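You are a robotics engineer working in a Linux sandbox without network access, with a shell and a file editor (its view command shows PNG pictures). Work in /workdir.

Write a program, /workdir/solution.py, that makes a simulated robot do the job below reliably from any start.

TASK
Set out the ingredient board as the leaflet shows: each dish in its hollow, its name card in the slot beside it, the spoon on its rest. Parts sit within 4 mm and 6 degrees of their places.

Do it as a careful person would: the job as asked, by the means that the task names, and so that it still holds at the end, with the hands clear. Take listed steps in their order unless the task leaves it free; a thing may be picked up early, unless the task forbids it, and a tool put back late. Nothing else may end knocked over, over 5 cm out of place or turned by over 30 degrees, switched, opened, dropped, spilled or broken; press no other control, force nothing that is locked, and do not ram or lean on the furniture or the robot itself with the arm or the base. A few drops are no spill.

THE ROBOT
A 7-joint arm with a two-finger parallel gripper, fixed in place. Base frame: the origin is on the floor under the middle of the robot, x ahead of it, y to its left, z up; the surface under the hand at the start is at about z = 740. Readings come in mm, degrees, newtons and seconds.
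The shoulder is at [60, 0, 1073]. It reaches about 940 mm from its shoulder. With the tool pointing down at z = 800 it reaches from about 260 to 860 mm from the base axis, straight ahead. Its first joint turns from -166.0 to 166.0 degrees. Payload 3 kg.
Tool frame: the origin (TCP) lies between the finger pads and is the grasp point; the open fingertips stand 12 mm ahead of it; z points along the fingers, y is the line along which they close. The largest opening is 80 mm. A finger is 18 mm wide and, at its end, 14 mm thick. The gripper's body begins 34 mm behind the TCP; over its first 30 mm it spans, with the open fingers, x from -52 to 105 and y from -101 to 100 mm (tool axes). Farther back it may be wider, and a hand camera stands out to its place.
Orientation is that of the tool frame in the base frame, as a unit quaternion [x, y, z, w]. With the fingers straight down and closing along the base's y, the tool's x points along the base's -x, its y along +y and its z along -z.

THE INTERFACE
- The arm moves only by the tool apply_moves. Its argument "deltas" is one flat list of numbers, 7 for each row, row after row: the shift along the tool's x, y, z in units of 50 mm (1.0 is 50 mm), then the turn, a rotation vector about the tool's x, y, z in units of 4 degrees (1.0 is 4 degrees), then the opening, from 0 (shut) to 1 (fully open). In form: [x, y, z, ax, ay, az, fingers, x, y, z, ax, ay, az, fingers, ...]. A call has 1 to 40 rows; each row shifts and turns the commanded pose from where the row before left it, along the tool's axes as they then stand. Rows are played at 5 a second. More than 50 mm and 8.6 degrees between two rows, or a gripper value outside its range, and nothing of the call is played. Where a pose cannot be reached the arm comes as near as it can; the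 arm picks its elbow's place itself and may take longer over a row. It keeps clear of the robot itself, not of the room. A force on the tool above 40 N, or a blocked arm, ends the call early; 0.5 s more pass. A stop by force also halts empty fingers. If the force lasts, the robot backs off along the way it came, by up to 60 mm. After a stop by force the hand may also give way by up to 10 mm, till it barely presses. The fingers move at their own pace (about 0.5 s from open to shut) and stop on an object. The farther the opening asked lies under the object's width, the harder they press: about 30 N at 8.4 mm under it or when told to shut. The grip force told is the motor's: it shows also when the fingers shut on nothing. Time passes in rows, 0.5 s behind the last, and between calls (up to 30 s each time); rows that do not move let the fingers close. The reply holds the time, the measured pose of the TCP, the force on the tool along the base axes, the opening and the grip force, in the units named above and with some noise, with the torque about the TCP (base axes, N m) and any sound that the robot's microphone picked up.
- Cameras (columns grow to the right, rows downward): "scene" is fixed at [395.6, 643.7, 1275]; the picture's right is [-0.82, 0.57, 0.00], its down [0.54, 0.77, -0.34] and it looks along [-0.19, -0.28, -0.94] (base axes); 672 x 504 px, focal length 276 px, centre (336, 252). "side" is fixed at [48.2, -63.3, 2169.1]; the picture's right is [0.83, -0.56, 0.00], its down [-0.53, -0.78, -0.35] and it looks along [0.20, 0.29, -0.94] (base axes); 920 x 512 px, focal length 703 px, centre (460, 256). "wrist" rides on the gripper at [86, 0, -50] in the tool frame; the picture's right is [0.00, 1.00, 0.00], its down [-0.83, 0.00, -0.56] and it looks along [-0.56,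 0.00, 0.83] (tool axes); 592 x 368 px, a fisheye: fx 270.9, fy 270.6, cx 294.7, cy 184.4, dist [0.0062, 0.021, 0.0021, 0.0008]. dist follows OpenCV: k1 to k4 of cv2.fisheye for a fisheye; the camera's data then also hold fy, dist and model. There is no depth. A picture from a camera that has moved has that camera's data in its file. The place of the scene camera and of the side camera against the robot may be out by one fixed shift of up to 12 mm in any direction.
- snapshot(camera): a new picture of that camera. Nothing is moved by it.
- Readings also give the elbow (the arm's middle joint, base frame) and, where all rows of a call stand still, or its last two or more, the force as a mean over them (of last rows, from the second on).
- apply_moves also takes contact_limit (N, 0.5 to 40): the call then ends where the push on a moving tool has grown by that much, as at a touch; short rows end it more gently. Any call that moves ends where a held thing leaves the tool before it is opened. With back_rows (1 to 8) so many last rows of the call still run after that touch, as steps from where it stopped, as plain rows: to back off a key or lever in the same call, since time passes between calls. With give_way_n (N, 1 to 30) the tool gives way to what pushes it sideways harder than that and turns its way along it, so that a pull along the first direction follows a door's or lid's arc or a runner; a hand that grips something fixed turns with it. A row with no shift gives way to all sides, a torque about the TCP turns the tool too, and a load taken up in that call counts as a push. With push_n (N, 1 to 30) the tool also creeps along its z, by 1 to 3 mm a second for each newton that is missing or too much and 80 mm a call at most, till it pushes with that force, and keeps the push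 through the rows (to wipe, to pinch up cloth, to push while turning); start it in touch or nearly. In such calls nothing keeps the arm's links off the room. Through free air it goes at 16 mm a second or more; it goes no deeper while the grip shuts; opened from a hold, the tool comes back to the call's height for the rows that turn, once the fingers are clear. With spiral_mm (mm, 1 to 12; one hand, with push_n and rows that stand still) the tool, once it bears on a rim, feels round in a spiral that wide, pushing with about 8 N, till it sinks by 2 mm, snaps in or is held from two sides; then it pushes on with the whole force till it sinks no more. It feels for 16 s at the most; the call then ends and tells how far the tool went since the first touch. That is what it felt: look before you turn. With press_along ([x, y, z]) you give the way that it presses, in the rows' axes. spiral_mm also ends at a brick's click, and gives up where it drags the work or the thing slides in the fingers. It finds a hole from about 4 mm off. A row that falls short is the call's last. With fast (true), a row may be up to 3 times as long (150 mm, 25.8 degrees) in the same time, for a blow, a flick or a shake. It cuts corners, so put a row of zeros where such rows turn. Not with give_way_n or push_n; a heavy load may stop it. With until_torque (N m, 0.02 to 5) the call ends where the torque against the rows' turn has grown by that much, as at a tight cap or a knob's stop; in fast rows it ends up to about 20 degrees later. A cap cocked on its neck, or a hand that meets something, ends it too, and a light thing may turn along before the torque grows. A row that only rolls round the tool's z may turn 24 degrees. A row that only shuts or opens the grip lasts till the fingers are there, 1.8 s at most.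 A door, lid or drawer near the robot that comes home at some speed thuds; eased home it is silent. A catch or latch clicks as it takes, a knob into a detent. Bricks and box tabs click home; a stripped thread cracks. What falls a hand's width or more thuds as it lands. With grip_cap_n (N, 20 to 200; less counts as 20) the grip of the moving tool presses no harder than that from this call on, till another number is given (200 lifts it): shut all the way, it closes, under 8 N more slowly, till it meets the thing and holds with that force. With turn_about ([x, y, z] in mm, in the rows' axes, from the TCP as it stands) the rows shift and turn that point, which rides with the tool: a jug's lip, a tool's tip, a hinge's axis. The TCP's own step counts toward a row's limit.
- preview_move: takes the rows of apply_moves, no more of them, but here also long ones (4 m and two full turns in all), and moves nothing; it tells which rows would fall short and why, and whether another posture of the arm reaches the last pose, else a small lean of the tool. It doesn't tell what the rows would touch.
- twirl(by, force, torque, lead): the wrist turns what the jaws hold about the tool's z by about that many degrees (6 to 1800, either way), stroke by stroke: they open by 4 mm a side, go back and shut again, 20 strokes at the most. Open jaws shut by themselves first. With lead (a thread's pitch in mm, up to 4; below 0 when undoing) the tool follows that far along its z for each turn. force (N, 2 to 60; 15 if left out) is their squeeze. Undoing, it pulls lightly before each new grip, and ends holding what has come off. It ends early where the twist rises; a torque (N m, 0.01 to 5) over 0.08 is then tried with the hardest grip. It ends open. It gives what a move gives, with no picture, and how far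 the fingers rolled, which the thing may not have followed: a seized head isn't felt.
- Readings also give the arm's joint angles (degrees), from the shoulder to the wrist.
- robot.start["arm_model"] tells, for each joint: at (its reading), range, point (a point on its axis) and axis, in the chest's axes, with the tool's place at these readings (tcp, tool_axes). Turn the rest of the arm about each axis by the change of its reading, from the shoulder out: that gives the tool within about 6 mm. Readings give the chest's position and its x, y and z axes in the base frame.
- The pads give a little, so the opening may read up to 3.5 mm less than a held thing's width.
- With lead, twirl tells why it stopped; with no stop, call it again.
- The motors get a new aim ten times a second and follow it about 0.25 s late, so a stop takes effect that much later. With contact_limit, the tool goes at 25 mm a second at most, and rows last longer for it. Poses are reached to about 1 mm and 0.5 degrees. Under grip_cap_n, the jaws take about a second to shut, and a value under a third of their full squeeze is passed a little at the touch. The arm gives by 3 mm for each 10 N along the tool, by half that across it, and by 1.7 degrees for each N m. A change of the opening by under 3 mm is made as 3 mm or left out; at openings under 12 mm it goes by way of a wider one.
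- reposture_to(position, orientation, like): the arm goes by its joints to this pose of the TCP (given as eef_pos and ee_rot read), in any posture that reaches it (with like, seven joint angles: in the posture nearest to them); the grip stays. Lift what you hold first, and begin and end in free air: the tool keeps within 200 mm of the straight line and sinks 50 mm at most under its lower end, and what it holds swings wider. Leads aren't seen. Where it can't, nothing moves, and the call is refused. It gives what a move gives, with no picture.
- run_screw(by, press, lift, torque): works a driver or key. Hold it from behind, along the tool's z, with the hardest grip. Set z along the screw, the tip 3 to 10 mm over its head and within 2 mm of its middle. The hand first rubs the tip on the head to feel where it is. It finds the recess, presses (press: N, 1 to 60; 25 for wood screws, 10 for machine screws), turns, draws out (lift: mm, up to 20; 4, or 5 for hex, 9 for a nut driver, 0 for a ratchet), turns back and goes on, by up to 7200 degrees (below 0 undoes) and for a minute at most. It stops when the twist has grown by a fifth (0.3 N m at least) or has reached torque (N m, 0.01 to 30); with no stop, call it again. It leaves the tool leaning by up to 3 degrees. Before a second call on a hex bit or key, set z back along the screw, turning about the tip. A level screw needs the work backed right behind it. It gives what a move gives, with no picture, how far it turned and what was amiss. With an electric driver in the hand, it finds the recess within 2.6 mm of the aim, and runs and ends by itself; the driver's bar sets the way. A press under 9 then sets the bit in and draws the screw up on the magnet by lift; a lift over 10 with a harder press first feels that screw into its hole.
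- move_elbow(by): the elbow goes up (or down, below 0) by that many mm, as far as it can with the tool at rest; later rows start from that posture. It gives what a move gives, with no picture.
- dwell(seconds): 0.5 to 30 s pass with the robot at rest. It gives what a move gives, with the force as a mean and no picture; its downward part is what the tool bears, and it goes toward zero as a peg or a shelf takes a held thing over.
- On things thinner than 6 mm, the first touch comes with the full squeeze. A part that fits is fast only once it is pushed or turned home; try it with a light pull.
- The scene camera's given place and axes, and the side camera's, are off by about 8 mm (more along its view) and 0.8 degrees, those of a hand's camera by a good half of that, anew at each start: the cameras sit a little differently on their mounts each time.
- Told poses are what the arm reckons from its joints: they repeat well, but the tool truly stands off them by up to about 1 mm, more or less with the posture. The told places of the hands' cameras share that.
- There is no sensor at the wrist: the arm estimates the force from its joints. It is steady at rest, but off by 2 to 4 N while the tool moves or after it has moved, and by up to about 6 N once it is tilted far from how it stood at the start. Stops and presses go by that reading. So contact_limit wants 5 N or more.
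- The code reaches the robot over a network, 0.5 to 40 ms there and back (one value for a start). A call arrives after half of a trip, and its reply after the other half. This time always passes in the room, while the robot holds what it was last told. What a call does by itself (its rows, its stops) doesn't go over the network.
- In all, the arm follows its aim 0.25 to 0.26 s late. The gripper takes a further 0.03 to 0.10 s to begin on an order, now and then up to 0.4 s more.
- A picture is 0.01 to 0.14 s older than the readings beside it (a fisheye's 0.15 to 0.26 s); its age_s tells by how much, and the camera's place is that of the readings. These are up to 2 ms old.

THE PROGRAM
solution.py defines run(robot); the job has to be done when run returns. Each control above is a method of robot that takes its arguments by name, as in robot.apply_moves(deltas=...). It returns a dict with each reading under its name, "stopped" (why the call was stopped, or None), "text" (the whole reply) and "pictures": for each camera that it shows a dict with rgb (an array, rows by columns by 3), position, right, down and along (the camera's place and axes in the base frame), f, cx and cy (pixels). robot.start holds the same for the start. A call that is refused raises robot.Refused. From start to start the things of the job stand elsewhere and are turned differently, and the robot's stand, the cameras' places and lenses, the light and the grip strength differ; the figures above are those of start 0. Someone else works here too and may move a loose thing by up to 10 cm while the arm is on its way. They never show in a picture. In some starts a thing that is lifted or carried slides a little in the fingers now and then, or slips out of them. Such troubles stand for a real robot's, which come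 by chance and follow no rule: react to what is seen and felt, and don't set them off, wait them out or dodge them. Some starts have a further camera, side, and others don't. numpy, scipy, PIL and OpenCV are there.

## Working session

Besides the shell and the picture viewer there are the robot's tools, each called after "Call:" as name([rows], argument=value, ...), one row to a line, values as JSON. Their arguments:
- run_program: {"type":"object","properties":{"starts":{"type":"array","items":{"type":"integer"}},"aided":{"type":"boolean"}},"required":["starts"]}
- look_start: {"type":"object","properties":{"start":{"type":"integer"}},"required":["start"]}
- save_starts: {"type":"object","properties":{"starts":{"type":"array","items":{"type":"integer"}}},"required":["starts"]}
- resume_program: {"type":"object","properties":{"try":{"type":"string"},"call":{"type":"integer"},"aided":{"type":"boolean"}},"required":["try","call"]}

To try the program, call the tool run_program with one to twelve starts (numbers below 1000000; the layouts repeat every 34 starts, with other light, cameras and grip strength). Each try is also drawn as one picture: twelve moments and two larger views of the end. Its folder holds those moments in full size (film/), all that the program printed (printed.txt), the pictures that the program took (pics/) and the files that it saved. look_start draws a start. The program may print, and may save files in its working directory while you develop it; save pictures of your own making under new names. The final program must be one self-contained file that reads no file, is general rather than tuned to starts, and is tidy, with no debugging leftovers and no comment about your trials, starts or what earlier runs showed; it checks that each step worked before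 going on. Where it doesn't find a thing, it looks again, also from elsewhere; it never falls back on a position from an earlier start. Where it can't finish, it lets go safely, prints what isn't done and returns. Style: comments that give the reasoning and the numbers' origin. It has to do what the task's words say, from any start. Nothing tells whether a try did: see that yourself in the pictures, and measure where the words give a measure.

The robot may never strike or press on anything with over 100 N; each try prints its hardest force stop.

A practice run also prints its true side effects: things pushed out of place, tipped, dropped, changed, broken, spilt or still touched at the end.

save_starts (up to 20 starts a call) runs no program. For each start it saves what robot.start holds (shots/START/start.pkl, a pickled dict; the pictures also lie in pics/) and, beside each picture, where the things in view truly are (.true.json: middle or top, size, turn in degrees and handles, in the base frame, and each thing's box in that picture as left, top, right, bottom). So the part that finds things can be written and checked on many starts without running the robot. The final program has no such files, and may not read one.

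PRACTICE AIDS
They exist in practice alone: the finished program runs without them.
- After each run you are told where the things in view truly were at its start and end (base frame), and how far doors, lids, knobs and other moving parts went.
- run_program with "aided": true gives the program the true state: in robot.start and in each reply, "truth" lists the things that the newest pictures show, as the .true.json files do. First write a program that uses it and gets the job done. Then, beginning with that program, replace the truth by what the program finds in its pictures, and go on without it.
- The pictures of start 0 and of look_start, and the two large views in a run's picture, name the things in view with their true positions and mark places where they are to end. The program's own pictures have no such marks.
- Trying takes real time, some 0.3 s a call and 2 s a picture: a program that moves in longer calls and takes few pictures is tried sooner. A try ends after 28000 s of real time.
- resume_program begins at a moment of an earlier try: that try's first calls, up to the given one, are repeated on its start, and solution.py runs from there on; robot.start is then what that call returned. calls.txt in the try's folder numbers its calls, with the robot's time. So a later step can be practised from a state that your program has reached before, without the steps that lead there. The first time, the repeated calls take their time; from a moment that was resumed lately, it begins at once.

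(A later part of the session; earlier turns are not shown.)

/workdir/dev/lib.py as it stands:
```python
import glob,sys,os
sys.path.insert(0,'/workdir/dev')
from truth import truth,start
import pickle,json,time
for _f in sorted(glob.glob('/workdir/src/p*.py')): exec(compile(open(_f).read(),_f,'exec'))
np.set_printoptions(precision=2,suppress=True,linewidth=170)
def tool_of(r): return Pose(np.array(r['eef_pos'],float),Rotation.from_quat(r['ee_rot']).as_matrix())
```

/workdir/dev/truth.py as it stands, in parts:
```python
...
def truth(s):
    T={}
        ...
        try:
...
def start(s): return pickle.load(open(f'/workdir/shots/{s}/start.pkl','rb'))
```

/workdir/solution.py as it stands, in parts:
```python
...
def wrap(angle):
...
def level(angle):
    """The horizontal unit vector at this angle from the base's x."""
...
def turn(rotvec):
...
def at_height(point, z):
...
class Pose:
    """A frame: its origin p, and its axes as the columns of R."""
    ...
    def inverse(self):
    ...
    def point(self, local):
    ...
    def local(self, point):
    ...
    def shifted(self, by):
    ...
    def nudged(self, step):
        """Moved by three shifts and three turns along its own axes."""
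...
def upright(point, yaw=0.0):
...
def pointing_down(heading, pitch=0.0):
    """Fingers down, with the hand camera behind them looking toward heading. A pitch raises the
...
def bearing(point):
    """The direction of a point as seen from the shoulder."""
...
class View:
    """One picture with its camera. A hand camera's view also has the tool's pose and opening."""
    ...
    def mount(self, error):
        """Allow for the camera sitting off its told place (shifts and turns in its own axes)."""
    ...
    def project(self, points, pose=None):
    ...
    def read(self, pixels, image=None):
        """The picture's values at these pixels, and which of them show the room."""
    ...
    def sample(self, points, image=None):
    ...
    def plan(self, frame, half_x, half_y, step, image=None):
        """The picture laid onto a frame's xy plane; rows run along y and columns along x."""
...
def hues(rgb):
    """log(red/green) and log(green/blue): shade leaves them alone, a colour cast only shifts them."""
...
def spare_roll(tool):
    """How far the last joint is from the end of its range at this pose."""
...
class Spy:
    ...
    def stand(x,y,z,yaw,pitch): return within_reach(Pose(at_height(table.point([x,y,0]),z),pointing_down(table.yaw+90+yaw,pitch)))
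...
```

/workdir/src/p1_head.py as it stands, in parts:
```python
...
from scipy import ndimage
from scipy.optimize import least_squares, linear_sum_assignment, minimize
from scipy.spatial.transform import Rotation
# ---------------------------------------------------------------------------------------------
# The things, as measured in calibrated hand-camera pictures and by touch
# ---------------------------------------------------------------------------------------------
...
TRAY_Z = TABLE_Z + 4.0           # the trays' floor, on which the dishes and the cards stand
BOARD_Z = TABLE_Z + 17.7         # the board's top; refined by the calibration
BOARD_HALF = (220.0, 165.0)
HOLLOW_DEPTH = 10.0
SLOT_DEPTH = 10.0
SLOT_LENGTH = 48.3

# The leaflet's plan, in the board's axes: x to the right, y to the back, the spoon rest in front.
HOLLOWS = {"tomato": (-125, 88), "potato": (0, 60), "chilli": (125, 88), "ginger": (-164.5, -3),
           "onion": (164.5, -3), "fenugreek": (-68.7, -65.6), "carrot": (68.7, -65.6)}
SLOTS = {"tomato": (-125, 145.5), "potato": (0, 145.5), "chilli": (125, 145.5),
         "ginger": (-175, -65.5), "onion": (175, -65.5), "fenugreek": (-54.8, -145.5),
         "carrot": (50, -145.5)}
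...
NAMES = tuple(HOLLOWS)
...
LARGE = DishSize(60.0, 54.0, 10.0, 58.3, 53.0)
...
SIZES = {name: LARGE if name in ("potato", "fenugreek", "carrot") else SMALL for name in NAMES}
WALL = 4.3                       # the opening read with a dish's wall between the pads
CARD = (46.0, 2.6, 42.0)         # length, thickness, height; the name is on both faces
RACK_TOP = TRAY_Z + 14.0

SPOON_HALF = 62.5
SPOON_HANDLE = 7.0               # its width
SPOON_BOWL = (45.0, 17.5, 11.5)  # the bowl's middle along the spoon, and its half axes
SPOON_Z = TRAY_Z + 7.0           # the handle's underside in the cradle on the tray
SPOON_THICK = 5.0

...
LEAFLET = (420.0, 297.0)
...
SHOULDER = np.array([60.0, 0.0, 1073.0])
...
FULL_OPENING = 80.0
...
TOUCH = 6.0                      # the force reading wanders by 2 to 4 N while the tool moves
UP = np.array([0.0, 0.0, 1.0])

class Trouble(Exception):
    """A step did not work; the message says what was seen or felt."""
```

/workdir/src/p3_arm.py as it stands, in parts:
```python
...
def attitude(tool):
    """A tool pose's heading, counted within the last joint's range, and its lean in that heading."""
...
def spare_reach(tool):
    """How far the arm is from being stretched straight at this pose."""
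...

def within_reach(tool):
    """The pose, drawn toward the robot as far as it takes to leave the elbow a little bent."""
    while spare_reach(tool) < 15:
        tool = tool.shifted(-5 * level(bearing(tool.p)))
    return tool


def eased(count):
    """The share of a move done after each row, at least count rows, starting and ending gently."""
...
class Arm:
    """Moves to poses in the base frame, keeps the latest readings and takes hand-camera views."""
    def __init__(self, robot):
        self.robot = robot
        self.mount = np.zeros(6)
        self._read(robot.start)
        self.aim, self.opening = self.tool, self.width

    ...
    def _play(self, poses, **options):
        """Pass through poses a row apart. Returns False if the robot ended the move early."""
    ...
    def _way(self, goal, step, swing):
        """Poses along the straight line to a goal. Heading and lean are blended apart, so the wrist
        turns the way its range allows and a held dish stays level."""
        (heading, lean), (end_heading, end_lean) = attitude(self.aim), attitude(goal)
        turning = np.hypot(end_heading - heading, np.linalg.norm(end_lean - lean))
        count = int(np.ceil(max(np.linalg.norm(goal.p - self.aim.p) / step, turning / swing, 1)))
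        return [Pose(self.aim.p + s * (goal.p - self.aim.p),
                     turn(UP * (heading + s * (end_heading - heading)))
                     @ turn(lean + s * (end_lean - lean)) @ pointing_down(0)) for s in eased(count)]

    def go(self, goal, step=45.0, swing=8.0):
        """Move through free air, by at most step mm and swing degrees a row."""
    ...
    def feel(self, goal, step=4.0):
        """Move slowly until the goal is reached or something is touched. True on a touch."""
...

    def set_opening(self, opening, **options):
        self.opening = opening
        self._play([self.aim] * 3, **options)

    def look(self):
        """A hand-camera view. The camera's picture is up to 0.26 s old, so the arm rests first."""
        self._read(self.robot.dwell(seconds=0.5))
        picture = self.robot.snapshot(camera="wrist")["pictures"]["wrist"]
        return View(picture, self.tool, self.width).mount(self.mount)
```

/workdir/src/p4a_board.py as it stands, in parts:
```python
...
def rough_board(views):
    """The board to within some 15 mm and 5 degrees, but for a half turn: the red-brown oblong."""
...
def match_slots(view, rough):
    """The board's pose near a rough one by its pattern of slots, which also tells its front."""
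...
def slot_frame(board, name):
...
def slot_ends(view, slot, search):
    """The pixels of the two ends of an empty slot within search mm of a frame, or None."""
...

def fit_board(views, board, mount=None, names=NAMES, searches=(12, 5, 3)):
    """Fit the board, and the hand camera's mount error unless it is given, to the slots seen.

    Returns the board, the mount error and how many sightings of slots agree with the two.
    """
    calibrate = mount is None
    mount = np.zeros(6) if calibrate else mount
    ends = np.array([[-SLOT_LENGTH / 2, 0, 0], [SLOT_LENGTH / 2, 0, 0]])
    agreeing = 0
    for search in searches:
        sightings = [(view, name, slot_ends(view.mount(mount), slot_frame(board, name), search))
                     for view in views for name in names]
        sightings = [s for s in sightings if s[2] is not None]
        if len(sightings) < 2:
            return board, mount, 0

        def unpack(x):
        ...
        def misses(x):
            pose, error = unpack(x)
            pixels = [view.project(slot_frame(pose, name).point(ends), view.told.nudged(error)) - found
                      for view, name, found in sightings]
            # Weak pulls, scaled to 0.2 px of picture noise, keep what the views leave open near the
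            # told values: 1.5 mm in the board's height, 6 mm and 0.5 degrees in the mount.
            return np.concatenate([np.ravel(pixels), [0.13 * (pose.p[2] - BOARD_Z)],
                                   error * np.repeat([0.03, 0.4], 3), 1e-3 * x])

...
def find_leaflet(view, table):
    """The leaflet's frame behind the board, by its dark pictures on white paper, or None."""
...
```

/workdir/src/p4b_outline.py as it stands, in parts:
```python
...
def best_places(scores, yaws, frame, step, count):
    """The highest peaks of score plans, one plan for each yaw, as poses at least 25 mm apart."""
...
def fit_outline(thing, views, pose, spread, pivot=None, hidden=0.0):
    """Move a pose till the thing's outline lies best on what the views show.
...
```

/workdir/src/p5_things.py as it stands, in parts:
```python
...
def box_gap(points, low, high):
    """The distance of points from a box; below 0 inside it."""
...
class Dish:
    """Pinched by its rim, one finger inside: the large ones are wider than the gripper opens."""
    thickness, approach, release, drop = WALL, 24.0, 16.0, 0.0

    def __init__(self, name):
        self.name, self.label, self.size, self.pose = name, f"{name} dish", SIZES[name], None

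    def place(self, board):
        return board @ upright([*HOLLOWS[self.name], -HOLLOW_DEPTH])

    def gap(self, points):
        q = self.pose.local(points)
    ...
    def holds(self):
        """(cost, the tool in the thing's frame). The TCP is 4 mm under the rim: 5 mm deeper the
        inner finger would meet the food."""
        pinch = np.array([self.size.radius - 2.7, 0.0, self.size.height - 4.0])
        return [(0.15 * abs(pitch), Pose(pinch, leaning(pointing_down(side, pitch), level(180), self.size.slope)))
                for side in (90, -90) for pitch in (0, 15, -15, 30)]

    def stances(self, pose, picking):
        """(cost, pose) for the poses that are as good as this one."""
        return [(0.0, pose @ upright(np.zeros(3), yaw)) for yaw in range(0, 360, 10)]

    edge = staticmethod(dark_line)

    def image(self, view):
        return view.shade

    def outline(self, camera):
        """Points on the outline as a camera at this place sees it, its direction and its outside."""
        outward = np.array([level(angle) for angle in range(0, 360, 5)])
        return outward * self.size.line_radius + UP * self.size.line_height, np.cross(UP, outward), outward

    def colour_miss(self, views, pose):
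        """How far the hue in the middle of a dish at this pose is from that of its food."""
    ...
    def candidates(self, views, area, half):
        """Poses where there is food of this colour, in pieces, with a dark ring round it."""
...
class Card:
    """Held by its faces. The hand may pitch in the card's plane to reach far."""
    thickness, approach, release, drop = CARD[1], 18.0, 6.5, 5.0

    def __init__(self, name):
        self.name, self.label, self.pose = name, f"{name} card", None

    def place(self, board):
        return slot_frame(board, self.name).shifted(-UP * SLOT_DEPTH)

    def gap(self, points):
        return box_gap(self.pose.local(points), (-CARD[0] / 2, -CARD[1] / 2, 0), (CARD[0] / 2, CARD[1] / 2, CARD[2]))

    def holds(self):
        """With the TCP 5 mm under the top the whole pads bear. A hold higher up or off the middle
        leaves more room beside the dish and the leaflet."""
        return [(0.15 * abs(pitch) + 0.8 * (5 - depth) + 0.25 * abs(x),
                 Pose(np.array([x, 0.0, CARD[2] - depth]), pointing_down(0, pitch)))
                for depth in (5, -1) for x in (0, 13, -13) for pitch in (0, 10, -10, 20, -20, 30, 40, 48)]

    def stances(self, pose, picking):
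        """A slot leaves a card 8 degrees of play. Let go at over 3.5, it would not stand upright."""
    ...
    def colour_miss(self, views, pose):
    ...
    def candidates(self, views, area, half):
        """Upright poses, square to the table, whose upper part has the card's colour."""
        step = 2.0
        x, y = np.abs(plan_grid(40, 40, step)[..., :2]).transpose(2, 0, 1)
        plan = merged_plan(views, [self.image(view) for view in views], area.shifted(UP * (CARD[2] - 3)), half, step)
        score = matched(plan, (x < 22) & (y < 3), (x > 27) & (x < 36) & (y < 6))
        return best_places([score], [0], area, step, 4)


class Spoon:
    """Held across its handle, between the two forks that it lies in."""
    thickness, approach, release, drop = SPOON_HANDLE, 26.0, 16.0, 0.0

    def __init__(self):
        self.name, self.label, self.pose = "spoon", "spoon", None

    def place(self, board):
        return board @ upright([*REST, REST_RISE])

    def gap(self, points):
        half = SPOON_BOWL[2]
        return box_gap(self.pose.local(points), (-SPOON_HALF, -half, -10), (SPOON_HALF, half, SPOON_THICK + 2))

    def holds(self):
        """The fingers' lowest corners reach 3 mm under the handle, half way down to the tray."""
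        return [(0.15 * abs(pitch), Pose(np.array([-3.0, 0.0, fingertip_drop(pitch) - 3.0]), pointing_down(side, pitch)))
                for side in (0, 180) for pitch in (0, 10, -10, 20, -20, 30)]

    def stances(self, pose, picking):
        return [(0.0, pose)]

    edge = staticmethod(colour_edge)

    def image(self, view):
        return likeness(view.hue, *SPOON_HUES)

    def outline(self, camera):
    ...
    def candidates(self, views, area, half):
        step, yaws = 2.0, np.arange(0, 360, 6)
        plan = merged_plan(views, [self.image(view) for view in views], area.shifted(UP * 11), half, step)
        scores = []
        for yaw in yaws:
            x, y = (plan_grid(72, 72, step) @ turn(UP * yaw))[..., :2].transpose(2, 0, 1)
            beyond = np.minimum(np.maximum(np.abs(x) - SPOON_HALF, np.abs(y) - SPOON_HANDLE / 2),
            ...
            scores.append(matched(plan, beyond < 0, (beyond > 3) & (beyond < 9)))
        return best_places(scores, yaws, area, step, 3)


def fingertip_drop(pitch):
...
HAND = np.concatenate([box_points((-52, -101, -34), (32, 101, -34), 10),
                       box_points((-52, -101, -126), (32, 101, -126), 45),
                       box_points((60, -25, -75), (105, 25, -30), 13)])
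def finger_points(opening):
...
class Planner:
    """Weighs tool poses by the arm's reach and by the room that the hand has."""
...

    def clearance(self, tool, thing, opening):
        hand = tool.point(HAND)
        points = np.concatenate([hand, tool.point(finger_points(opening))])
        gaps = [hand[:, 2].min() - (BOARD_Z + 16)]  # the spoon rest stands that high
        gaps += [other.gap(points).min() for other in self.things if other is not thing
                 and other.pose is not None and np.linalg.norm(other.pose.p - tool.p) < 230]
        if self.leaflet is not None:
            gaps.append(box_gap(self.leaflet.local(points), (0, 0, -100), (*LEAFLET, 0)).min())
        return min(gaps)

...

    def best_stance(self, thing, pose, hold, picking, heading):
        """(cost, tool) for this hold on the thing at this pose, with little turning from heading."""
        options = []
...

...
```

```bash
cd /workdir/src; python - <<'E'
import re
def sub(f,a,b):
    s=open(f).read(); assert s.count(a)==1,(f,a,s.count(a)); open(f,'w').write(s.replace(a,b))
sub('p1_head.py',"from scipy.optimize import least_squares, linear_sum_assignment, minimize","from scipy.optimize import least_squares")
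sub('p1_head.py',"RACK_TOP = TRAY_Z + 14.0\n","")
sub('p1_head.py',"SPOON_Z = TRAY_Z + 7.0           # the handle's underside in the cradle on the tray\n","SPOON_RISE = 7.0                 # the handle's underside over the tray, in its cradle there\n")
sub('p1_head.py',"UP = np.array","""RIMS_Z = BOARD_Z - HOLLOW_DEPTH + LARGE.height   # nothing but the leaflet stands higher
TRAVEL_Z = RIMS_Z + 83.0         # the empty hand travels here, with a good view of what is under it
LONGEST_SLIDE = 15.0             # a thing that slid farther in the fingers would have left them
UP = np.array""")
sub('p3_arm.py','''def within_reach(tool):
    """The pose, drawn toward the robot as far as it takes to leave the elbow a little bent."""
    while spare_reach(tool) < 15:
        tool = tool.shifted(-5 * level(bearing(tool.p)))
    return tool
''','''def within_reach(tool, spare=15.0):
    """The pose, drawn toward the robot as far as it takes to leave the elbow a little bent."""
    for _ in range(20):
        tool = tool.shifted(-max(spare - spare_reach(tool), 0.0) * level(bearing(tool.p)))
    return tool
''')
sub('p3_arm.py','''        self.mount = np.zeros(6)
''','''        self.mount, self.board_hue = np.zeros(6), np.zeros(2)
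''')
sub('p3_arm.py','''        """Poses along the straight line to a goal. Heading and lean are blended apart, so the wrist
        turns the way its range allows and a held dish stays level."""
''','''        """Poses along the straight line to a goal, bent inward where that would be out of reach.
        Heading and lean are blended apart, so the wrist turns the way its range allows and a held
        dish stays level."""
''')
sub('p3_arm.py','''        return [Pose(self.aim.p + s * (goal.p - self.aim.p),
                     turn(UP * (heading + s * (end_heading - heading)))
                     @ turn(lean + s * (end_lean - lean)) @ pointing_down(0)) for s in eased(count)]
''','''        spare = min(spare_reach(self.aim), spare_reach(goal), 15.0) - 0.1
        while True:
            poses = [within_reach(Pose(self.aim.p + s * (goal.p - self.aim.p),
                                       turn(UP * (heading + s * (end_heading - heading)))
                                       @ turn(lean + s * (end_lean - lean)) @ pointing_down(0)), spare)
                     for s in eased(count)]
            if np.linalg.norm(np.diff([pose.p for pose in [self.aim] + poses], axis=0), axis=1).max() < 48:
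                return poses
            count += 1
''')
sub('p3_arm.py','''    def set_opening(self, opening, **options):
        self.opening = opening
        self._play([self.aim] * 3, **options)
''','''    def rise(self, z, step=25.0):
        """Go straight up to this height, if the tool is lower."""
        if self.aim.p[2] < z - 2:
            self.go(within_reach(Pose(at_height(self.aim.p, z), self.aim.R), 1.0), step)

    def set_opening(self, opening):
        self.opening = opening
        self._play([self.aim] * 3)

    @property
    def holding(self):
        """Shut on nothing the fingers read 0, and on the thinnest thing here about 2."""
        return self.opening == 0 and self.width > 1.0
''')
sub('p3_arm.py',"return View(picture, self.tool, self.width).mount(self.mount)","return View(picture, self.tool, self.width, self.board_hue).mount(self.mount)")
sub('p4a_board.py','''def fit_board(''','''def slot_as_seen(view, slot):
    """A slot's frame, shifted by the millimetre or so that this view shows it off, or None."""
    found = slot_ends(view, slot, 2.0)
    if found is None:
        return None
    fit = least_squares(lambda x: (view.project(slot.nudged([x[0], x[1], 0, 0, 0, x[2]]).point(SLOT_ENDS))
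                                   - found).ravel(), np.zeros(3)).x
    return slot.nudged([fit[0], fit[1], 0, 0, 0, 0]) if np.abs(fit).max() < 2.0 else None


def fit_board(''')
sub('p4a_board.py',"    ends = np.array([[-SLOT_LENGTH / 2, 0, 0], [SLOT_LENGTH / 2, 0, 0]])\n","")
sub('p4a_board.py',"slot_frame(pose, name).point(ends)","slot_frame(pose, name).point(SLOT_ENDS)")
sub('p1_head.py',"SLOT_LENGTH = 48.3\n","SLOT_LENGTH = 48.3\nSLOT_ENDS = ((-SLOT_LENGTH / 2, 0.0, 0.0), (SLOT_LENGTH / 2, 0.0, 0.0))\n")

sub('p5_things.py','''    thickness, approach, release, drop = WALL, 24.0, 16.0, 0.0
''','''    approach, release, drop, headroom = 24.0, 16.0, 0.0, 20.0
    least_support, hidden = 0.3, 0.0
    standing, fallen, seated = (4, 4, 1, 0, 0, 0), (6, 6, 8, 15, 15, 0), (3, 3, 1.5, 2, 2, 0)
''')
sub('p5_things.py','''        self.name, self.label, self.size, self.pose = name, f"{name} dish", SIZES[name], None
''','''        self.name, self.label, self.size, self.pose = name, f"{name} dish", SIZES[name], None
        self.height = self.size.height
''')
sub('p5_things.py','''The TCP is 4 mm under the rim: 5 mm deeper the
        inner finger would meet the food."""
        pinch = np.array([self.size.radius - 2.7, 0.0, self.size.height - 4.0])''','''The TCP is 6 mm under the rim: 3 mm deeper the
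        inner finger would meet the food."""
        pinch = np.array([self.size.radius - 3.0, 0.0, self.size.height - 6.0])''')
sub('p5_things.py','''    thickness, approach, release, drop = CARD[1], 18.0, 6.5, 5.0
''','''    approach, release, drop, headroom = 18.0, 6.5, 5.0, 45.0
    least_support, hidden, height = 0.25, 15.0, CARD[2]
    standing, fallen, seated = (3, 4, 0, 0, 0, 3), (6, 6, 8, 15, 15, 15), (1.5, 0.5, 2, 6, 6, 1)
''')
sub('p5_things.py','''0.8 * (5 - depth) + 0.25 * abs(x),''','''1.0 * (5 - depth) + 0.5 * abs(x),''')
sub('p5_things.py','''for depth in (5, -1) for x in (0, 13, -13)''','''for depth in (5, 2, -1) for x in (0, 13, -13)''')
sub('p5_things.py','''        return best_places([score], [0], area, step, 4)
''','''        return best_places([score], [0], area, step, 4)

    def end_shift(self, view, pose):
        """How far along its x the held card's near end lies from that of this pose, or None.

        The camera sees the card edge-on. Going down its near edge, the first change of colour is
        its corner. From nearly overhead that edge is too narrow, and the top's end serves.
        """
        camera = pose.local(view.pose.p)
        near, away = np.sign(camera[0]), abs(camera[0]) - CARD[0] / 2
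        shifts = np.arange(-7, 16, 0.1)
        if away * CARD[2] / (camera[2] - CARD[2]) > 8:
            line = [[near * CARD[0] / 2, 0, -s * camera[2] / (away - min(s, away / 2))] for s in shifts]
        else:
            line = [[near * (CARD[0] / 2 + s), 0, CARD[2] - 0.5] for s in shifts]
        points = np.array(line)[:, None] + [[0, y, 0] for y in (-0.6, -0.2, 0.2, 0.6)]
        # On square roots the grain is the same for all colours: under 0.6, and a corner over 1.
        profile = view.sample(pose.point(points), np.sqrt(view.rgb))[0].mean(1)
        change = 10 * np.linalg.norm(ndimage.gaussian_filter1d(profile, 4, axis=0, order=1), axis=1)
        corners = shifts[(change > 0.7) & (change == ndimage.maximum_filter1d(change, 5)) & (shifts > -5)]
        return near * corners[0] if len(corners) else None
''')
sub('p5_things.py','''    thickness, approach, release, drop = SPOON_HANDLE, 26.0, 16.0, 0.0
''','''    approach, release, drop, headroom = 26.0, 16.0, 0.0, 25.0
    least_support, hidden, height = 0.3, -np.inf, SPOON_THICK
    standing, fallen, seated = (3, 3, 1, 0, 0, 4), (4, 4, 6, 0, 5, 5), (3, 2, 2, 0, 2, 2)
''')
sub('p5_things.py','''reach 3 mm under the handle, half way down to the tray."""''','''reach 4.5 mm under the handle, and stay 2.5 over the tray."""''')
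sub('p5_things.py','fingertip_drop(pitch) - 3.0]','fingertip_drop(pitch) - 4.5]')
sub('p5_things.py','''        return best_places(scores, yaws, area, step, 3)''','''        return best_places(scores, yaws, area.shifted(UP * SPOON_RISE), step, 3)''')
E
cat > p6_job.py <<'E'


# ---------------------------------------------------------------------------------------------
# The job
# ---------------------------------------------------------------------------------------------

# Stands for the hand, as (x, y, z, yaw, pitch) in the table's frame: the board's, with y away from
# the robot. Near and far, turned and pitched, the first ones show up each error of the mount.
OVER_BOARD = (0, 0, 1000, 0, 34)
ROUND_BOARD = ((0, 0, 950, 0, 0), (-100, 60, 885, 0, 15), (0, 0, 980, 70, 20), (0, 0, 980, -70, 20),
               (100, 60, 885, 0, 15))
FACING_LEAFLET = (0, 100, 990, 0, -15)
OVER_TRAYS = ((370, 60, 985, 0, 34), (340, -110, 960, 0, 12), (-340, -110, 960, 0, 12), (-370, 60, 985, 0, 34))
ROUND_SPOT = ((0, 30, 960, 0, 25), (-90, -40, 930, -35, 10), (90, -40, 930, 35, 10))

# Where to try a card that meets the slot's edge, along and across it: it has 1.1 and 0.7 mm of play.
SLOT_TRIES = ((0, 0), (0, 0), (1.4, 0), (-1.4, 0), (0, 0.9), (0, -0.9), (1.4, 0.9), (-1.4, -0.9),
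              (1.4, -0.9), (-1.4, 0.9), (2.8, 0), (-2.8, 0))


class Job:
    def __init__(self, robot):
        self.arm = Arm(robot)
        self.first_views = [View(picture, self.arm.tool if camera == "wrist" else None)
                            for camera, picture in robot.start["pictures"].items()]
        self.dishes, self.cards = [Dish(name) for name in NAMES], [Card(name) for name in NAMES]
        self.spoon = Spoon()
        self.things = self.dishes + self.cards + [self.spoon]
        self.planner = Planner(self.things)
        self.board, self.done = None, []

    def work(self):
        self.find_board()
        self.planner.leaflet = find_leaflet(self.look_from(*FACING_LEAFLET), self.table)
        self.survey(self.things, [self.look_from(*stand) for stand in OVER_TRAYS])

        # Low before tall and far before near, so that less is in the hand's way.
        def low_and_far(thing):
            return thing.height, -np.linalg.norm(thing.place(self.board).p - SHOULDER)

        order = sorted(self.dishes, key=low_and_far) + sorted(self.cards, key=low_and_far) + [self.spoon]
        for _ in range(2):
            for thing in order:
                if thing not in self.done:
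                    self.set_out(thing)
            self.review()
            if len(self.done) == len(self.things):
                break

    # ---- Moving and looking

    @property
    def table(self):
        away = self.board.R[:, 1] @ level(bearing(self.board.p)) > 0
        return self.board @ upright(np.zeros(3), 0 if away else 180)

    def travel(self, goal, step=45.0):
        """Up to the goal's height, or to that of the empty hand's travel, and then across."""
        self.arm.rise(min(goal.p[2], TRAVEL_Z))
        self.arm.go(goal, step)

    def look_at(self, tool):
        """A view from this pose, drawn back as far as the reach and the leaflet ask."""
        tool = within_reach(tool)
        while self.planner.leaflet_gap(tool) < 15:
            tool = tool.shifted(-5 * self.table.R[:, 1])
        self.travel(tool)
        return self.arm.look()

    def look_from(self, x, y, z, yaw, pitch):
        table = self.table
        return self.look_at(Pose(at_height(table.point([x, y, 0]), z), pointing_down(table.yaw + 90 + yaw, pitch)))

    def look_aslant(self, card, tool):
        """A view from 60 mm beside a card, on the robot's side. Edge-on, its ends hardly show."""
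        side = card.R[:, 1] * [1, 1, 0]
        return self.look_at(tool.shifted(-60 * side * np.sign(side @ level(bearing(card.p)))))

    # ---- Finding the board

    def find_board(self, mount=None):
        """Find the board by its slots, and calibrate the hand camera on them unless that is done."""
        empty = [card.name for card in self.cards if card not in self.done]
        known = self.board
        self.board = known or rough_board(self.first_views)
        for _ in range(3):
            views = [self.look_from(*OVER_BOARD)]
            self.board = match_slots(views[0], self.board)
            views += [self.look_from(*stand) for stand in ROUND_BOARD]
            board, fitted, agreeing = fit_board(views, self.board, mount, empty)
            if agreeing >= 2 * len(empty):
                break
            self.board = known or rough_board(views)
        else:
            raise Trouble("the board's slots were not found")
        if known is None:
            rgb, seen = views[0].plan(board, 200, 150, 4)
            self.arm.mount, self.arm.board_hue = fitted, np.median(hues(rgb[seen]), 0)
        for thing in self.done:
            thing.pose = thing.place(board)
        self.board = board

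    def board_is_there(self, view):
        """Whether a view shows an empty slot, or a dish that was set out, where it should be."""
        near = sorted((dish for dish in self.dishes if dish in self.done),
                      key=lambda dish: np.linalg.norm(dish.pose.p - view.tool.p))[:3]
        return (any(slot_ends(view, slot_frame(self.board, card.name), 3.0) is not None
                    for card in self.cards if card not in self.done)
                or any(self.sits_well(dish, self.sight(dish, [view], dish.pose, dish.standing)) for dish in near))

    # ---- Finding the things

    def sight(self, thing, views, guess, spread):
        """The thing as these views show it near a guess, or None if they do not."""
        seen = fit_outline(thing, views, guess, spread, guess.shifted(UP * thing.pivot), thing.hidden)
        sure = seen.support >= thing.least_support and seen.share > 0.15
        return seen if sure and thing.colour_miss(views, seen.pose) < 0.11 else None

    def survey(self, wanted, views, middle=None, fallen=False):
        """Give poses to those of the wanted things that the views show: round a middle, or anywhere."""
        table = self.table
        area = upright(at_height(table.p if middle is None else middle, TRAY_Z), table.yaw)
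        found = []
        for thing in wanted:
            thing.pose = None
            for guess in thing.candidates(views, area, (600, 260) if middle is None else (200, 200)):
                near = [view for view in views if np.linalg.norm((view.pose.p - guess.p)[:2]) < 330] or views
                if (np.abs(self.board.local(guess.p)[:2]) < BOARD_HALF).all():
                    guess = guess.shifted(UP * (BOARD_Z - TRAY_Z))
                seen = self.sight(thing, near, guess, thing.fallen if fallen else thing.standing)
                if seen:
                    found.append((isinstance(thing, Card), -seen.support, len(found), thing, seen.pose))
        # No two things share a place. Food can pass for a card, so the dishes choose first.
        for *_, thing, pose in sorted(found):
            centre = pose.point(UP * thing.height / 2)
            if thing.pose is None and all(other.pose is None or other.gap(centre) > 6 for other in self.things):
                thing.pose = pose

    def search(self, thing, last_seen):
        """Look for a thing from three sides round where it was, and then all over the table."""
        if last_seen is not None:
            x, y, _ = self.table.local(last_seen)
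            views = [self.look_from(x + stand[0], y + stand[1], *stand[2:]) for stand in ROUND_SPOT]
            self.survey([thing], views, last_seen, fallen=True)
        if thing.pose is None:
            views = [self.look_from(*stand) for stand in (*OVER_TRAYS[:2], ROUND_BOARD[0], OVER_BOARD, *OVER_TRAYS[2:])]
            self.survey([thing], views, fallen=True)
        if thing.pose is None:
            raise Trouble("it is nowhere to be seen")

    def see_again(self, thing, views):
        """Refine a thing's pose on close views, of which the last has to show it."""
        seen = self.sight(thing, views[-1:], thing.pose, thing.standing)
        if seen is None:
            thing.pose = None
            raise Trouble("it is not where it was")
        thing.pose = (self.sight(thing, views, seen.pose, thing.standing) or seen).pose

    # ---- One thing from its tray to its place

    def set_out(self, thing):
        last_seen = None
        for _ in range(5):
            try:
                if thing.pose is None:
                    self.search(thing, last_seen)
                last_seen = thing.pose.p
                hold = self.take(thing)
                last_seen = None
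                self.put(thing, hold)
                last_seen = thing.pose.p
                self.inspect(thing)
                self.done.append(thing)
                return
            except Trouble as trouble:
                print(f"{thing.label}: {trouble}")
                if last_seen is None:
                    last_seen = self.arm.tool.p
                self.let_go(thing)

    def take(self, thing):
        """Grip a thing and lift it. Returns the tool's pose in the thing's frame."""
        arm = self.arm
        grip, hold = self.planner.grip(thing, thing.place(self.board), attitude(arm.aim)[0])
        stance = thing.pose.inverse() @ grip
        arm.opening = thing.approach
        hover = Pose(at_height(grip.p, TRAVEL_Z), grip.R)
        views = [self.look_aslant(thing.pose, hover) if isinstance(thing, Card) else self.look_at(hover)]
        self.see_again(thing, views)

        # The last look is from as close as is safe, since someone may move the thing meanwhile.
        axis = thing.pose.R[:, 2]
        near = (thing.pose @ stance).shifted(axis * 30)
        arm.go(Pose(at_height(near.p, max(near.p[2], RIMS_Z + 30)), near.R))
        if near.p[2] < arm.aim.p[2] - 2:
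            arm.go(near)
        self.see_again(thing, views + [arm.look()])
        grip = thing.pose @ stance
        arm.go(grip.shifted(axis * 25), 10.0)
        if arm.feel(grip):
            short = (arm.tool.p - grip.p) @ axis + 1.0
            if short > 7:
                raise Trouble("a finger met something on the way down")
            arm.go(grip.shifted(axis * short))
            hold = hold.shifted(UP * short)
        arm.set_opening(0)
        if not 1.0 < arm.width < 10.0:
            thing.pose = None
            raise Trouble(f"the fingers shut to {arm.width} mm, which is not its thickness")
        self.taken_at = arm.aim
        arm.rise(RIMS_Z + thing.headroom + hold.p[2], 15.0)
        return hold

    def carry(self, thing, goal, hold, aside=0.0):
        """Bring a held thing over a goal for the tool, just clear of the rims, and look."""
        height = RIMS_Z + thing.headroom + hold.p[2]
        self.arm.rise(height, 15.0)
        self.arm.go(within_reach(Pose(at_height(goal.p + aside, height), goal.R), 1.0), 30.0)
        view = self.arm.look()
        if not self.arm.holding:
            raise Trouble("it slipped out of the fingers")
        return view

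    def put(self, thing, hold):
        """Set the held thing in its place, let go and rise."""
        arm = self.arm
        for moved in (False, True):
            if moved:
                self.find_board(arm.mount)
            place = thing.place(self.board)
            stance, _ = self.planner.stance(thing, place, hold, False, attitude(arm.aim)[0])
            aside = thing.outward(self.board) * 13 if isinstance(thing, Card) else 0.0
            view = self.carry(thing, stance @ hold, hold, aside)
            if self.board_is_there(view):
                break
        if isinstance(thing, Card):
            self.insert(thing, stance, hold, view)
        else:
            hold = thing.held(view, hold)
            arm.go((stance @ hold).shifted(UP * (LONGEST_SLIDE + HOLLOW_DEPTH)), 20.0)
            arm.feel((stance @ hold).shifted(-UP * 4), 3.0)
        if not arm.holding:
            raise Trouble("it slipped out of the fingers")
        arm.set_opening(thing.release)
        thing.pose = place
        arm.rise(TRAVEL_Z)

    def insert(self, card, stance, hold, view):
        """Lower the held card half way into its slot; let go there, it drops in upright."""
        arm, slot = self.arm, slot_frame(self.board, card.name)
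        outward = card.outward(self.board)
        for count, (along, across) in enumerate(SLOT_TRIES):
            if count:
                view = self.carry(card, stance @ hold, hold, outward * 13)
            shift = card.end_shift(view, view.tool @ hold.inverse())
            # The grip is good to 2 mm. More means a slide, and so may a miss at the first try.
            if shift is None or abs(shift) > 2.2 or count == 1:
                self.grip_afresh(card, (stance @ hold).shifted(UP * (SLOT_DEPTH - card.drop) + outward * 5.5))
                view = self.carry(card, stance @ hold, hold, outward * 13)
                shift = card.end_shift(view, view.tool @ hold.inverse()) or 0.0
            hold = hold.shifted(np.array([-shift, 0.0, 0.0]))
            aim = (slot_as_seen(view, slot) or slot).point([along, across, 0.0])
            goal = (stance @ hold).shifted(aim - slot.p)
            arm.go(goal.shifted(UP * 40), 20.0)
            arm.go(goal.shifted(UP * 11), 15.0)
            if not arm.feel(goal, 1.5) or arm.tool.p[2] < goal.p[2] + 2:
                return
        raise Trouble("it does not go into its slot")

    def grip_afresh(self, card, standing):
        """Stand the held card on the board between loose fingers, and grip it as was planned."""
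        arm = self.arm
        arm.go(standing.shifted(UP * (LONGEST_SLIDE + 3)), 20.0)
        if not arm.feel(standing.shifted(-UP * 5), 2.0):
            raise Trouble("it did not come to stand on the board")
        arm.set_opening(card.release)
        arm.go(standing, 4.0)
        arm.set_opening(0)

    def let_go(self, thing):
        """After a trouble: put a thing that is still held back where it was, and rise."""
        arm = self.arm
        if arm.opening == 0:
            arm.look()
            if arm.holding and thing.pose is not None:
                self.travel(Pose(at_height(self.taken_at.p, TRAVEL_Z), self.taken_at.R), 30.0)
                arm.go(self.taken_at.shifted(UP * (LONGEST_SLIDE + 15)), 20.0)
                arm.feel(self.taken_at.shifted(-UP * 4), 3.0)
            else:
                thing.pose = None
            arm.set_opening(thing.release)
        arm.rise(TRAVEL_Z)

    # ---- Checking

    def sits_well(self, thing, seen):
        """Within 3.2 mm and 5 degrees: what the task allows, less what the measure may be out."""
        if seen is None:
            return False
        off = thing.place(self.board).inverse() @ seen.pose
        middle = UP * thing.height / 2
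        askew = 0.0 if isinstance(thing, Dish) else abs(wrap(off.yaw))
        return np.linalg.norm(off.point(middle) - middle) < 3.2 and max(off.tilt, askew) < 5.0

    def inspect(self, thing):
        """Make sure, from over its place, that a thing sits well."""
        place = thing.place(self.board)
        self.arm.opening = 40.0
        views = [self.look_at(self.arm.aim)]
        if isinstance(thing, Card):
            views.append(self.look_aslant(place, self.arm.aim))
        seen = self.sight(thing, views, place, thing.seated)
        thing.pose = seen and seen.pose
        if not self.sits_well(thing, seen):
            if not self.board_is_there(views[0]):
                self.find_board(self.arm.mount)
            raise Trouble("it does not sit well in its place")

    def review(self):
        """Look over the whole board once more, and closer at whatever seems amiss."""
        self.arm.opening = FULL_OPENING
        views = [self.look_from(x, y, 930, yaw, 15) for x, y, yaw in
                 ((-120, 90, 0), (-120, -70, -40), (120, -70, 40), (120, 90, 0))]
        for thing in list(self.done):
            place = thing.place(self.board)
            near = sorted(views, key=lambda view: np.linalg.norm(view.pose.p - place.p))[:3]
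            if not self.sits_well(thing, self.sight(thing, near, place, thing.seated)):
                try:
                    grip, _ = self.planner.grip(thing, place, attitude(self.arm.aim)[0])
                    self.travel(Pose(at_height(grip.p, TRAVEL_Z), grip.R))
                    self.inspect(thing)
                except Trouble as trouble:
                    print(f"{thing.label}: {trouble}")
                    self.done.remove(thing)


def run(robot):
    job = Job(robot)
    try:
        job.work()
    except (Trouble, robot.Refused) as trouble:
        print(f"Stopped: {trouble}")
    left = [thing.label for thing in job.things if thing not in job.done]
    print("Not in place: " + ", ".join(left) if left else "The board is set out.")
E
python - <<'E'
def sub(f,a,b):
    s=open(f).read(); assert s.count(a)==1,(f,a,s.count(a)); open(f,'w').write(s.replace(a,b))
f='/workdir/src/p5_things.py'
sub(f,"least_support, hidden = 0.3, 0.0","least_support, hidden = 0.3, 0.0")
sub(f,"        self.height = self.size.height\n","        self.height = self.pivot = self.size.height\n")
sub(f,"least_support, hidden, height = 0.25, 15.0, CARD[2]","least_support, hidden, height, pivot = 0.25, 15.0, CARD[2], 5.0")
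sub(f,"least_support, hidden, height = 0.3, -np.inf, SPOON_THICK","least_support, hidden, height, pivot = 0.3, -np.inf, SPOON_THICK, 0.0")
sub(f,'''    edge = staticmethod(dark_line)
''','''    def held(self, view, hold):
        """A slide along the fingers is felt on setting down, and the hollow centres the dish."""
        return hold

    edge = staticmethod(dark_line)
''')
sub(f,'''        return slot_frame(board, self.name).shifted(-UP * SLOT_DEPTH)
''','''        return slot_frame(board, self.name).shifted(-UP * SLOT_DEPTH)

    def outward(self, board):
        """The direction across its slot that leads away from its dish."""
        return board.R[:, 1] * np.sign(SLOTS[self.name][1] - HOLLOWS[self.name][1])
''')
sub(f,'''        return [(0.0, pose)]
''','''        return [(0.0, pose)]

    def held(self, view, hold):
        """The hold as a view of the held spoon shows it."""
        seen = fit_outline(self, [view], view.tool @ hold.inverse(), (3, 0, 3, 0, 3, 0), view.tool, self.hidden)
        return seen.pose.inverse() @ view.tool if seen.support > 0.55 else hold
''')
sub(f,'''    def clearance(self, tool, thing, opening):''','''    def leaflet_gap(self, tool):
        if self.leaflet is None:
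            return np.inf
        points = tool.point(np.concatenate([HAND, finger_points(16.0)]))
        return box_gap(self.leaflet.local(points), (0, 0, -100), (*LEAFLET, 0)).min()

    def clearance(self, tool, thing, opening):''')
sub(f,'''        gaps = [hand[:, 2].min() - (BOARD_Z + 16)]  # the spoon rest stands that high
''','''        gaps = [self.leaflet_gap(tool), hand[:, 2].min() - (BOARD_Z + 16)]  # the spoon rest is that high
''')
sub(f,'''        if self.leaflet is not None:
            gaps.append(box_gap(self.leaflet.local(points), (0, 0, -100), (*LEAFLET, 0)).min())
''','')
s=open(f).read(); a=s.index("    def best_stance")
s=s[:a]+'''    def stance(self, thing, pose, hold, picking, heading):
        """Of the poses as good as this one, the best for a hold, and its cost. Turning the hand
        far from its present heading counts a little."""
        options = []
        for cost, stance in thing.stances(pose if picking else pose.shifted(UP * thing.drop), picking):
            tool = stance @ hold
            cost += self.cost(tool, thing, thing.approach if picking else thing.release)
            options.append((stance, cost + 0.01 * abs(attitude(tool)[0] - heading)))
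        return min(options, key=lambda option: option[1])

    def grip(self, thing, place, heading):
        """The tool's pose for taking a thing in such a way that it can also be set in its place."""
        options = []
        for cost, hold in thing.holds():
            stance, picking = self.stance(thing, thing.pose, hold, True, heading)
            _, placing = self.stance(thing, place, hold, False, attitude(stance @ hold)[0])
            options.append((cost + picking + placing, stance @ hold, hold))
        cost, tool, hold = min(options, key=lambda option: option[0])
        if not np.isfinite(cost):
            raise Trouble("it is out of reach")
        return tool, hold
'''
open(f,'w').write(s)
E
cat > /workdir/dev/spy.py <<'E'


import pickle, json
def tname(t): return {'Dish':t.name+' portion dish','Card':t.name+' name card','Spoon':'pointing spoon'}[type(t).__name__]
class Spy:
    def __init__(s,robot):
        s.r=robot; s.start=robot.start; s.n=0; s.T={t['name']:t for t in robot.start.get('truth',[])}; s.stack=[]; s.thing=None; s.log=[]; s.Refused=robot.Refused; s.last=robot.start; s.notes=[]; s.job=None; s.inhand=None
    @property
    def tag(s): return '/'.join(s.stack)+(' '+s.thing.label if s.thing else '')
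    def __getattr__(s,k):
        f=getattr(s.r,k)
        def g(**kw):
            r=f(**kw); s.n+=1
            if 'eef_pos' in r: s.last=r
            tool=Pose(np.array(s.last['eef_pos']),Rotation.from_quat(s.last['ee_rot']).as_matrix())
            cur=tname(s.thing) if s.thing else None
            held=cur if s.job and s.job.arm.opening==0 else None
            for t in r.get('truth',[]):
                o=s.T.get(t['name']); s.T[t['name']]=t
                if t['name']==held:
                    h=tool.local(t['centre'])
                    if s.inhand is not None and np.abs(h-s.inhand).max()>2.9: print('  ~~ slide',s.n,s.tag,(h-s.inhand).round().tolist(),'tilt',t['tilt'],'w',s.last['gripper_width'])
                    s.inhand=h
                elif o and (np.abs(np.subtract(o['centre'],t['centre'])).max()>(2.5 if t['name']!=cur else 6.5) or abs(o['tilt']-t['tilt'])>(1 if t['name']!=cur else 5)):
                    print('  !!',s.n,s.tag,'|',t['name'],o['centre'],o['yaw'],'->',t['centre'],t['yaw'],'tilt',t['tilt'])
            if not held: s.inhand=None
            if r.get('stopped') and 'as much as was asked' not in str(r['stopped']): print('  stop',s.n,s.tag,r['stopped'][:110])
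            s.log.append(dict(n=s.n,k=k,tag=s.tag,held=held,T={a:dict(b) for a,b in s.T.items()},seen=[t['name'] for t in r.get('truth',[])],**{a:s.last[a] for a in ('eef_pos','ee_rot','gripper_width','force','clock','stopped','text')}))
            return r
        return g
def traced(spy,name):
    f=getattr(Job,name)
    def g(self,*a,**kw):
        spy.job=self; spy.stack.append(name); was=spy.thing
        if name in('set_out','inspect'): spy.thing=a[0]
        if name in('grip_afresh','search') or name=='find_board' and a or name=='inspect' and 'review' in spy.stack: print('  >>',spy.n,spy.tag)
        try:
            r=f(self,*a,**kw)
            if name=='find_board': spy.log[-1].update(mount=self.arm.mount,board=(self.board.p,self.board.R))
            if name=='survey':
                for t in a[0]:
                    q=spy.T.get(tname(t))
                    if t.pose is None: print('  survey missed',t.label)
                    elif q and np.linalg.norm(t.pose.point(UP*t.height/2)-q['centre'])>5: print('  survey off',t.label,(t.pose.point(UP*t.height/2)-q['centre']).round(1),round(t.pose.tilt),q['tilt'])
            return r
        finally:
            spy.stack.pop(); spy.thing=was
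            if spy.log: spy.log[-1].setdefault('poses',{}).update({t.label:(t.pose.p,t.pose.R) for t in self.things if t.pose is not None})
            if name=='set_out': pickle.dump(spy.log,open('log.pkl','wb'))
    setattr(Job,name,g)
plain_run=run
def run(robot):
    spy=Spy(robot)
    for n in ('find_board','survey','search','set_out','take','carry','put','insert','grip_afresh','let_go','inspect','review'): traced(spy,n)
    try: plain_run(spy)
    finally:
        pickle.dump(spy.log,open('log.pkl','wb')); print('calls',spy.n,'clock',spy.last['clock'])
E
cat > /workdir/build.sh <<'E'
#!/bin/sh
# usage: build.sh [extra dev files]
cd /workdir && cat src/p*.py "$@" > solution.py && python -m py_compile solution.py && wc -l solution.py
E
chmod +x /workdir/build.sh; /workdir/build.sh dev/spy.py; cat /workdir/dev/t10.py /workdir/dev/truth.py; python -m pyflakes /workdir/solution.py 2>&1 | head
```

```text
1392 solution.py
from lib import *
def tpose(t): return upright([*t['centre'][:2],t['foot_top_z'][0]],t['yaw'])
def world(s):
    T=truth(s); b=T['ingredient board']; board=upright([*b['centre'][:2],BOARD_Z],b['yaw'])
    D=[Dish(n) for n in NAMES]; C=[Card(n) for n in NAMES]; S=Spoon()
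    for d in D: d.pose=tpose(T[d.name+' portion dish'])
    for d in C: d.pose=tpose(T[d.name+' name card'])
    S.pose=tpose(T['pointing spoon'])
    return board,D,C,S
if __name__=='__main__':
  for s in map(int,sys.argv[1:]) if sys.argv[1:] else range(34):
    try: board,D,C,S=world(s)
    except KeyError as e: print(s,'missing',e); continue
    P=Planner(D+C+[S]); h=45; out=[]; t0=time.time()
    order=sorted(D,key=lambda d:(d.size is LARGE,-np.linalg.norm(d.place(board).p-SHOULDER)))+sorted(C,key=lambda d:-np.linalg.norm(d.place(board).p-SHOULDER))+[S]
    for t in order:
        try: tool,hold=P.grip(t,t.place(board),h)
        except Trouble as e: out.append(str(e)); t.pose=t.place(board); continue
        c2,tool2=P.best_stance(t,t.place(board),hold,False,attitude(tool)[0]); h=attitude(tool2)[0]
        g=(P.clearance(tool,t,t.approach),P.clearance(tool2,t,t.release)); r=(spare_reach(tool),spare_reach(tool2)); ro=(spare_roll(tool),spare_roll(tool2))
        if min(g)<1.5 or min(r)<10 or hold.tilt>25 or min(ro)<25 or (s==0): out.append('%s g%.0f/%.0f r%.0f/%.0f w%.0f/%.0f t%.0f/%.0f/%.0f %s'%(t.label,*g,*r,*ro,hold.tilt,tool.tilt,tool2.tilt,hold.p))
        t.pose=t.place(board)
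    print(s,'%.1fs'%(time.time()-t0),' | '.join(out))
import json,pickle,numpy as np
def truth(s):
    T={}
    for c in ['scene','side','wrist']:
        try:
            for t in json.load(open(f'/workdir/shots/{s}/pics/000_{c}.true.json'))['things']: T[t['name']]=t
        except FileNotFoundError: pass
    return T
def start(s): return pickle.load(open(f'/workdir/shots/{s}/start.pkl','rb'))
python3.13: No module named pyflakes
```

```bash
cd /workdir; ls -la src dev/spy.py build.sh; wc -l solution.py; cd dev; cat > t10.py <<'E'
from lib import *
from multiprocessing import Pool
def tpose(t): return upright([*t['centre'][:2],t['foot_top_z'][0]],t['yaw'])
def world(s):
    T=truth(s); b=T['ingredient board']; board=upright([*b['centre'][:2],BOARD_Z],b['yaw'])
    D=[Dish(n) for n in NAMES]; C=[Card(n) for n in NAMES]; S=Spoon()
    for d in D: d.pose=tpose(T[d.name+' portion dish'])
    for d in C: d.pose=tpose(T[d.name+' name card'])
    S.pose=tpose(T['pointing spoon'])
    return board,D,C,S
def one(s):
    try: board,D,C,S=world(s)
    except KeyError as e: return f'{s} missing {e}'
    P=Planner(D+C+[S]); h=45; out=[]; t0=time.time(); off=0; sh=0
    key=lambda d:(d.height,-np.linalg.norm(d.place(board).p-SHOULDER))
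    for t in sorted(D,key=key)+sorted(C,key=key)+[S]:
        try: tool,hold=P.grip(t,t.place(board),h)
        except Trouble as e: out.append(t.label+' '+str(e)); t.pose=t.place(board); continue
        st,c2=P.stance(t,t.place(board),hold,False,attitude(tool)[0]); tool2=st@hold; h=attitude(tool2)[0]
        g=(P.clearance(tool,t,t.approach),P.clearance(tool2,t,t.release)); r=(spare_reach(tool),spare_reach(tool2)); ro=(spare_roll(tool),spare_roll(tool2))
        if isinstance(t,Card): off+=hold.p[0]!=0; sh+=hold.p[2]>42
        if min(g)<1.5 or min(r)<8 or hold.tilt>35 or min(ro)<20: out.append('%s g%.0f/%.0f r%.0f/%.0f w%.0f/%.0f t%.0f'%(t.label,*g,*r,*ro,hold.tilt))
        t.pose=t.place(board)
    return '%d %.0fs off%d shallow%d '%(s,time.time()-t0,off,sh)+' | '.join(out)
if __name__=='__main__':
    with Pool(4) as p:
        for l in p.imap(one,list(map(int,sys.argv[1:])) or range(34)): print(l)
E
nproc; OMP_NUM_THREADS=1 timeout 550 python t10.py
```

```text
-rwxr-xr-x 1 agent agent  151 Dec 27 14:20 build.sh
-rw-r--r-- 1 agent agent 3494 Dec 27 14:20 dev/spy.py

src:
total 88
drwxr-xr-x  2 agent agent  4096 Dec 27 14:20 .
drwxr-xr-x 10 agent agent  4096 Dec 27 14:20 ..
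-rw-r--r--  1 agent agent  5259 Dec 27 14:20 p1_head.py
-rw-r--r--  1 agent agent  7551 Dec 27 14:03 p2_geom.py
-rw-r--r--  1 agent agent  5738 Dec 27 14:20 p3_arm.py
-rw-r--r--  1 agent agent  8732 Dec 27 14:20 p4a_board.py
-rw-r--r--  1 agent agent  5341 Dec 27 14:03 p4b_outline.py
-rw-r--r--  1 agent agent 16122 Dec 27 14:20 p5_things.py
-rw-r--r--  1 agent agent 16560 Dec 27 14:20 p6_job.py
1392 solution.py
2
0 17s off1 shallow2 
1 17s off1 shallow2 
2 18s off1 shallow2 
3 17s off1 shallow2 
4 18s off1 shallow2 spoon g7/5 r242/116 w59/19 t0
5 17s off1 shallow2 
6 16s off1 shallow2 
7 16s off2 shallow2 
8 18s off1 shallow2 
9 17s off1 shallow2 
10 18s off1 shallow2 
11 15s off2 shallow3 fenugreek dish g14/19 r5/310 w144/151 t18 | chilli card g11/2 r104/4 w88/102 t30 | onion card g-3/9 r4/72 w95/57 t40
12 16s off1 shallow2 
13 16s off1 shallow2 
14 18s off1 shallow2 
15 19s off1 shallow2 
16 17s off1 shallow2 
17 17s off1 shallow2 
18 17s off1 shallow2 
19 16s off1 shallow2 
20 17s off1 shallow2 
21 17s off2 shallow2 
22 19s off1 shallow2 
23 16s off1 shallow2 
24 15s off1 shallow2 
25 15s off1 shallow2 
26 15s off1 shallow2 
27 17s off1 shallow2 
28 13s off2 shallow3 chilli card g11/2 r124/7 w91/107 t30
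29 16s off1 shallow2 
30 16s off1 shallow2 
31 14s off1 shallow2 
32 11s off1 shallow2 
33 8s off1 shallow2 
```

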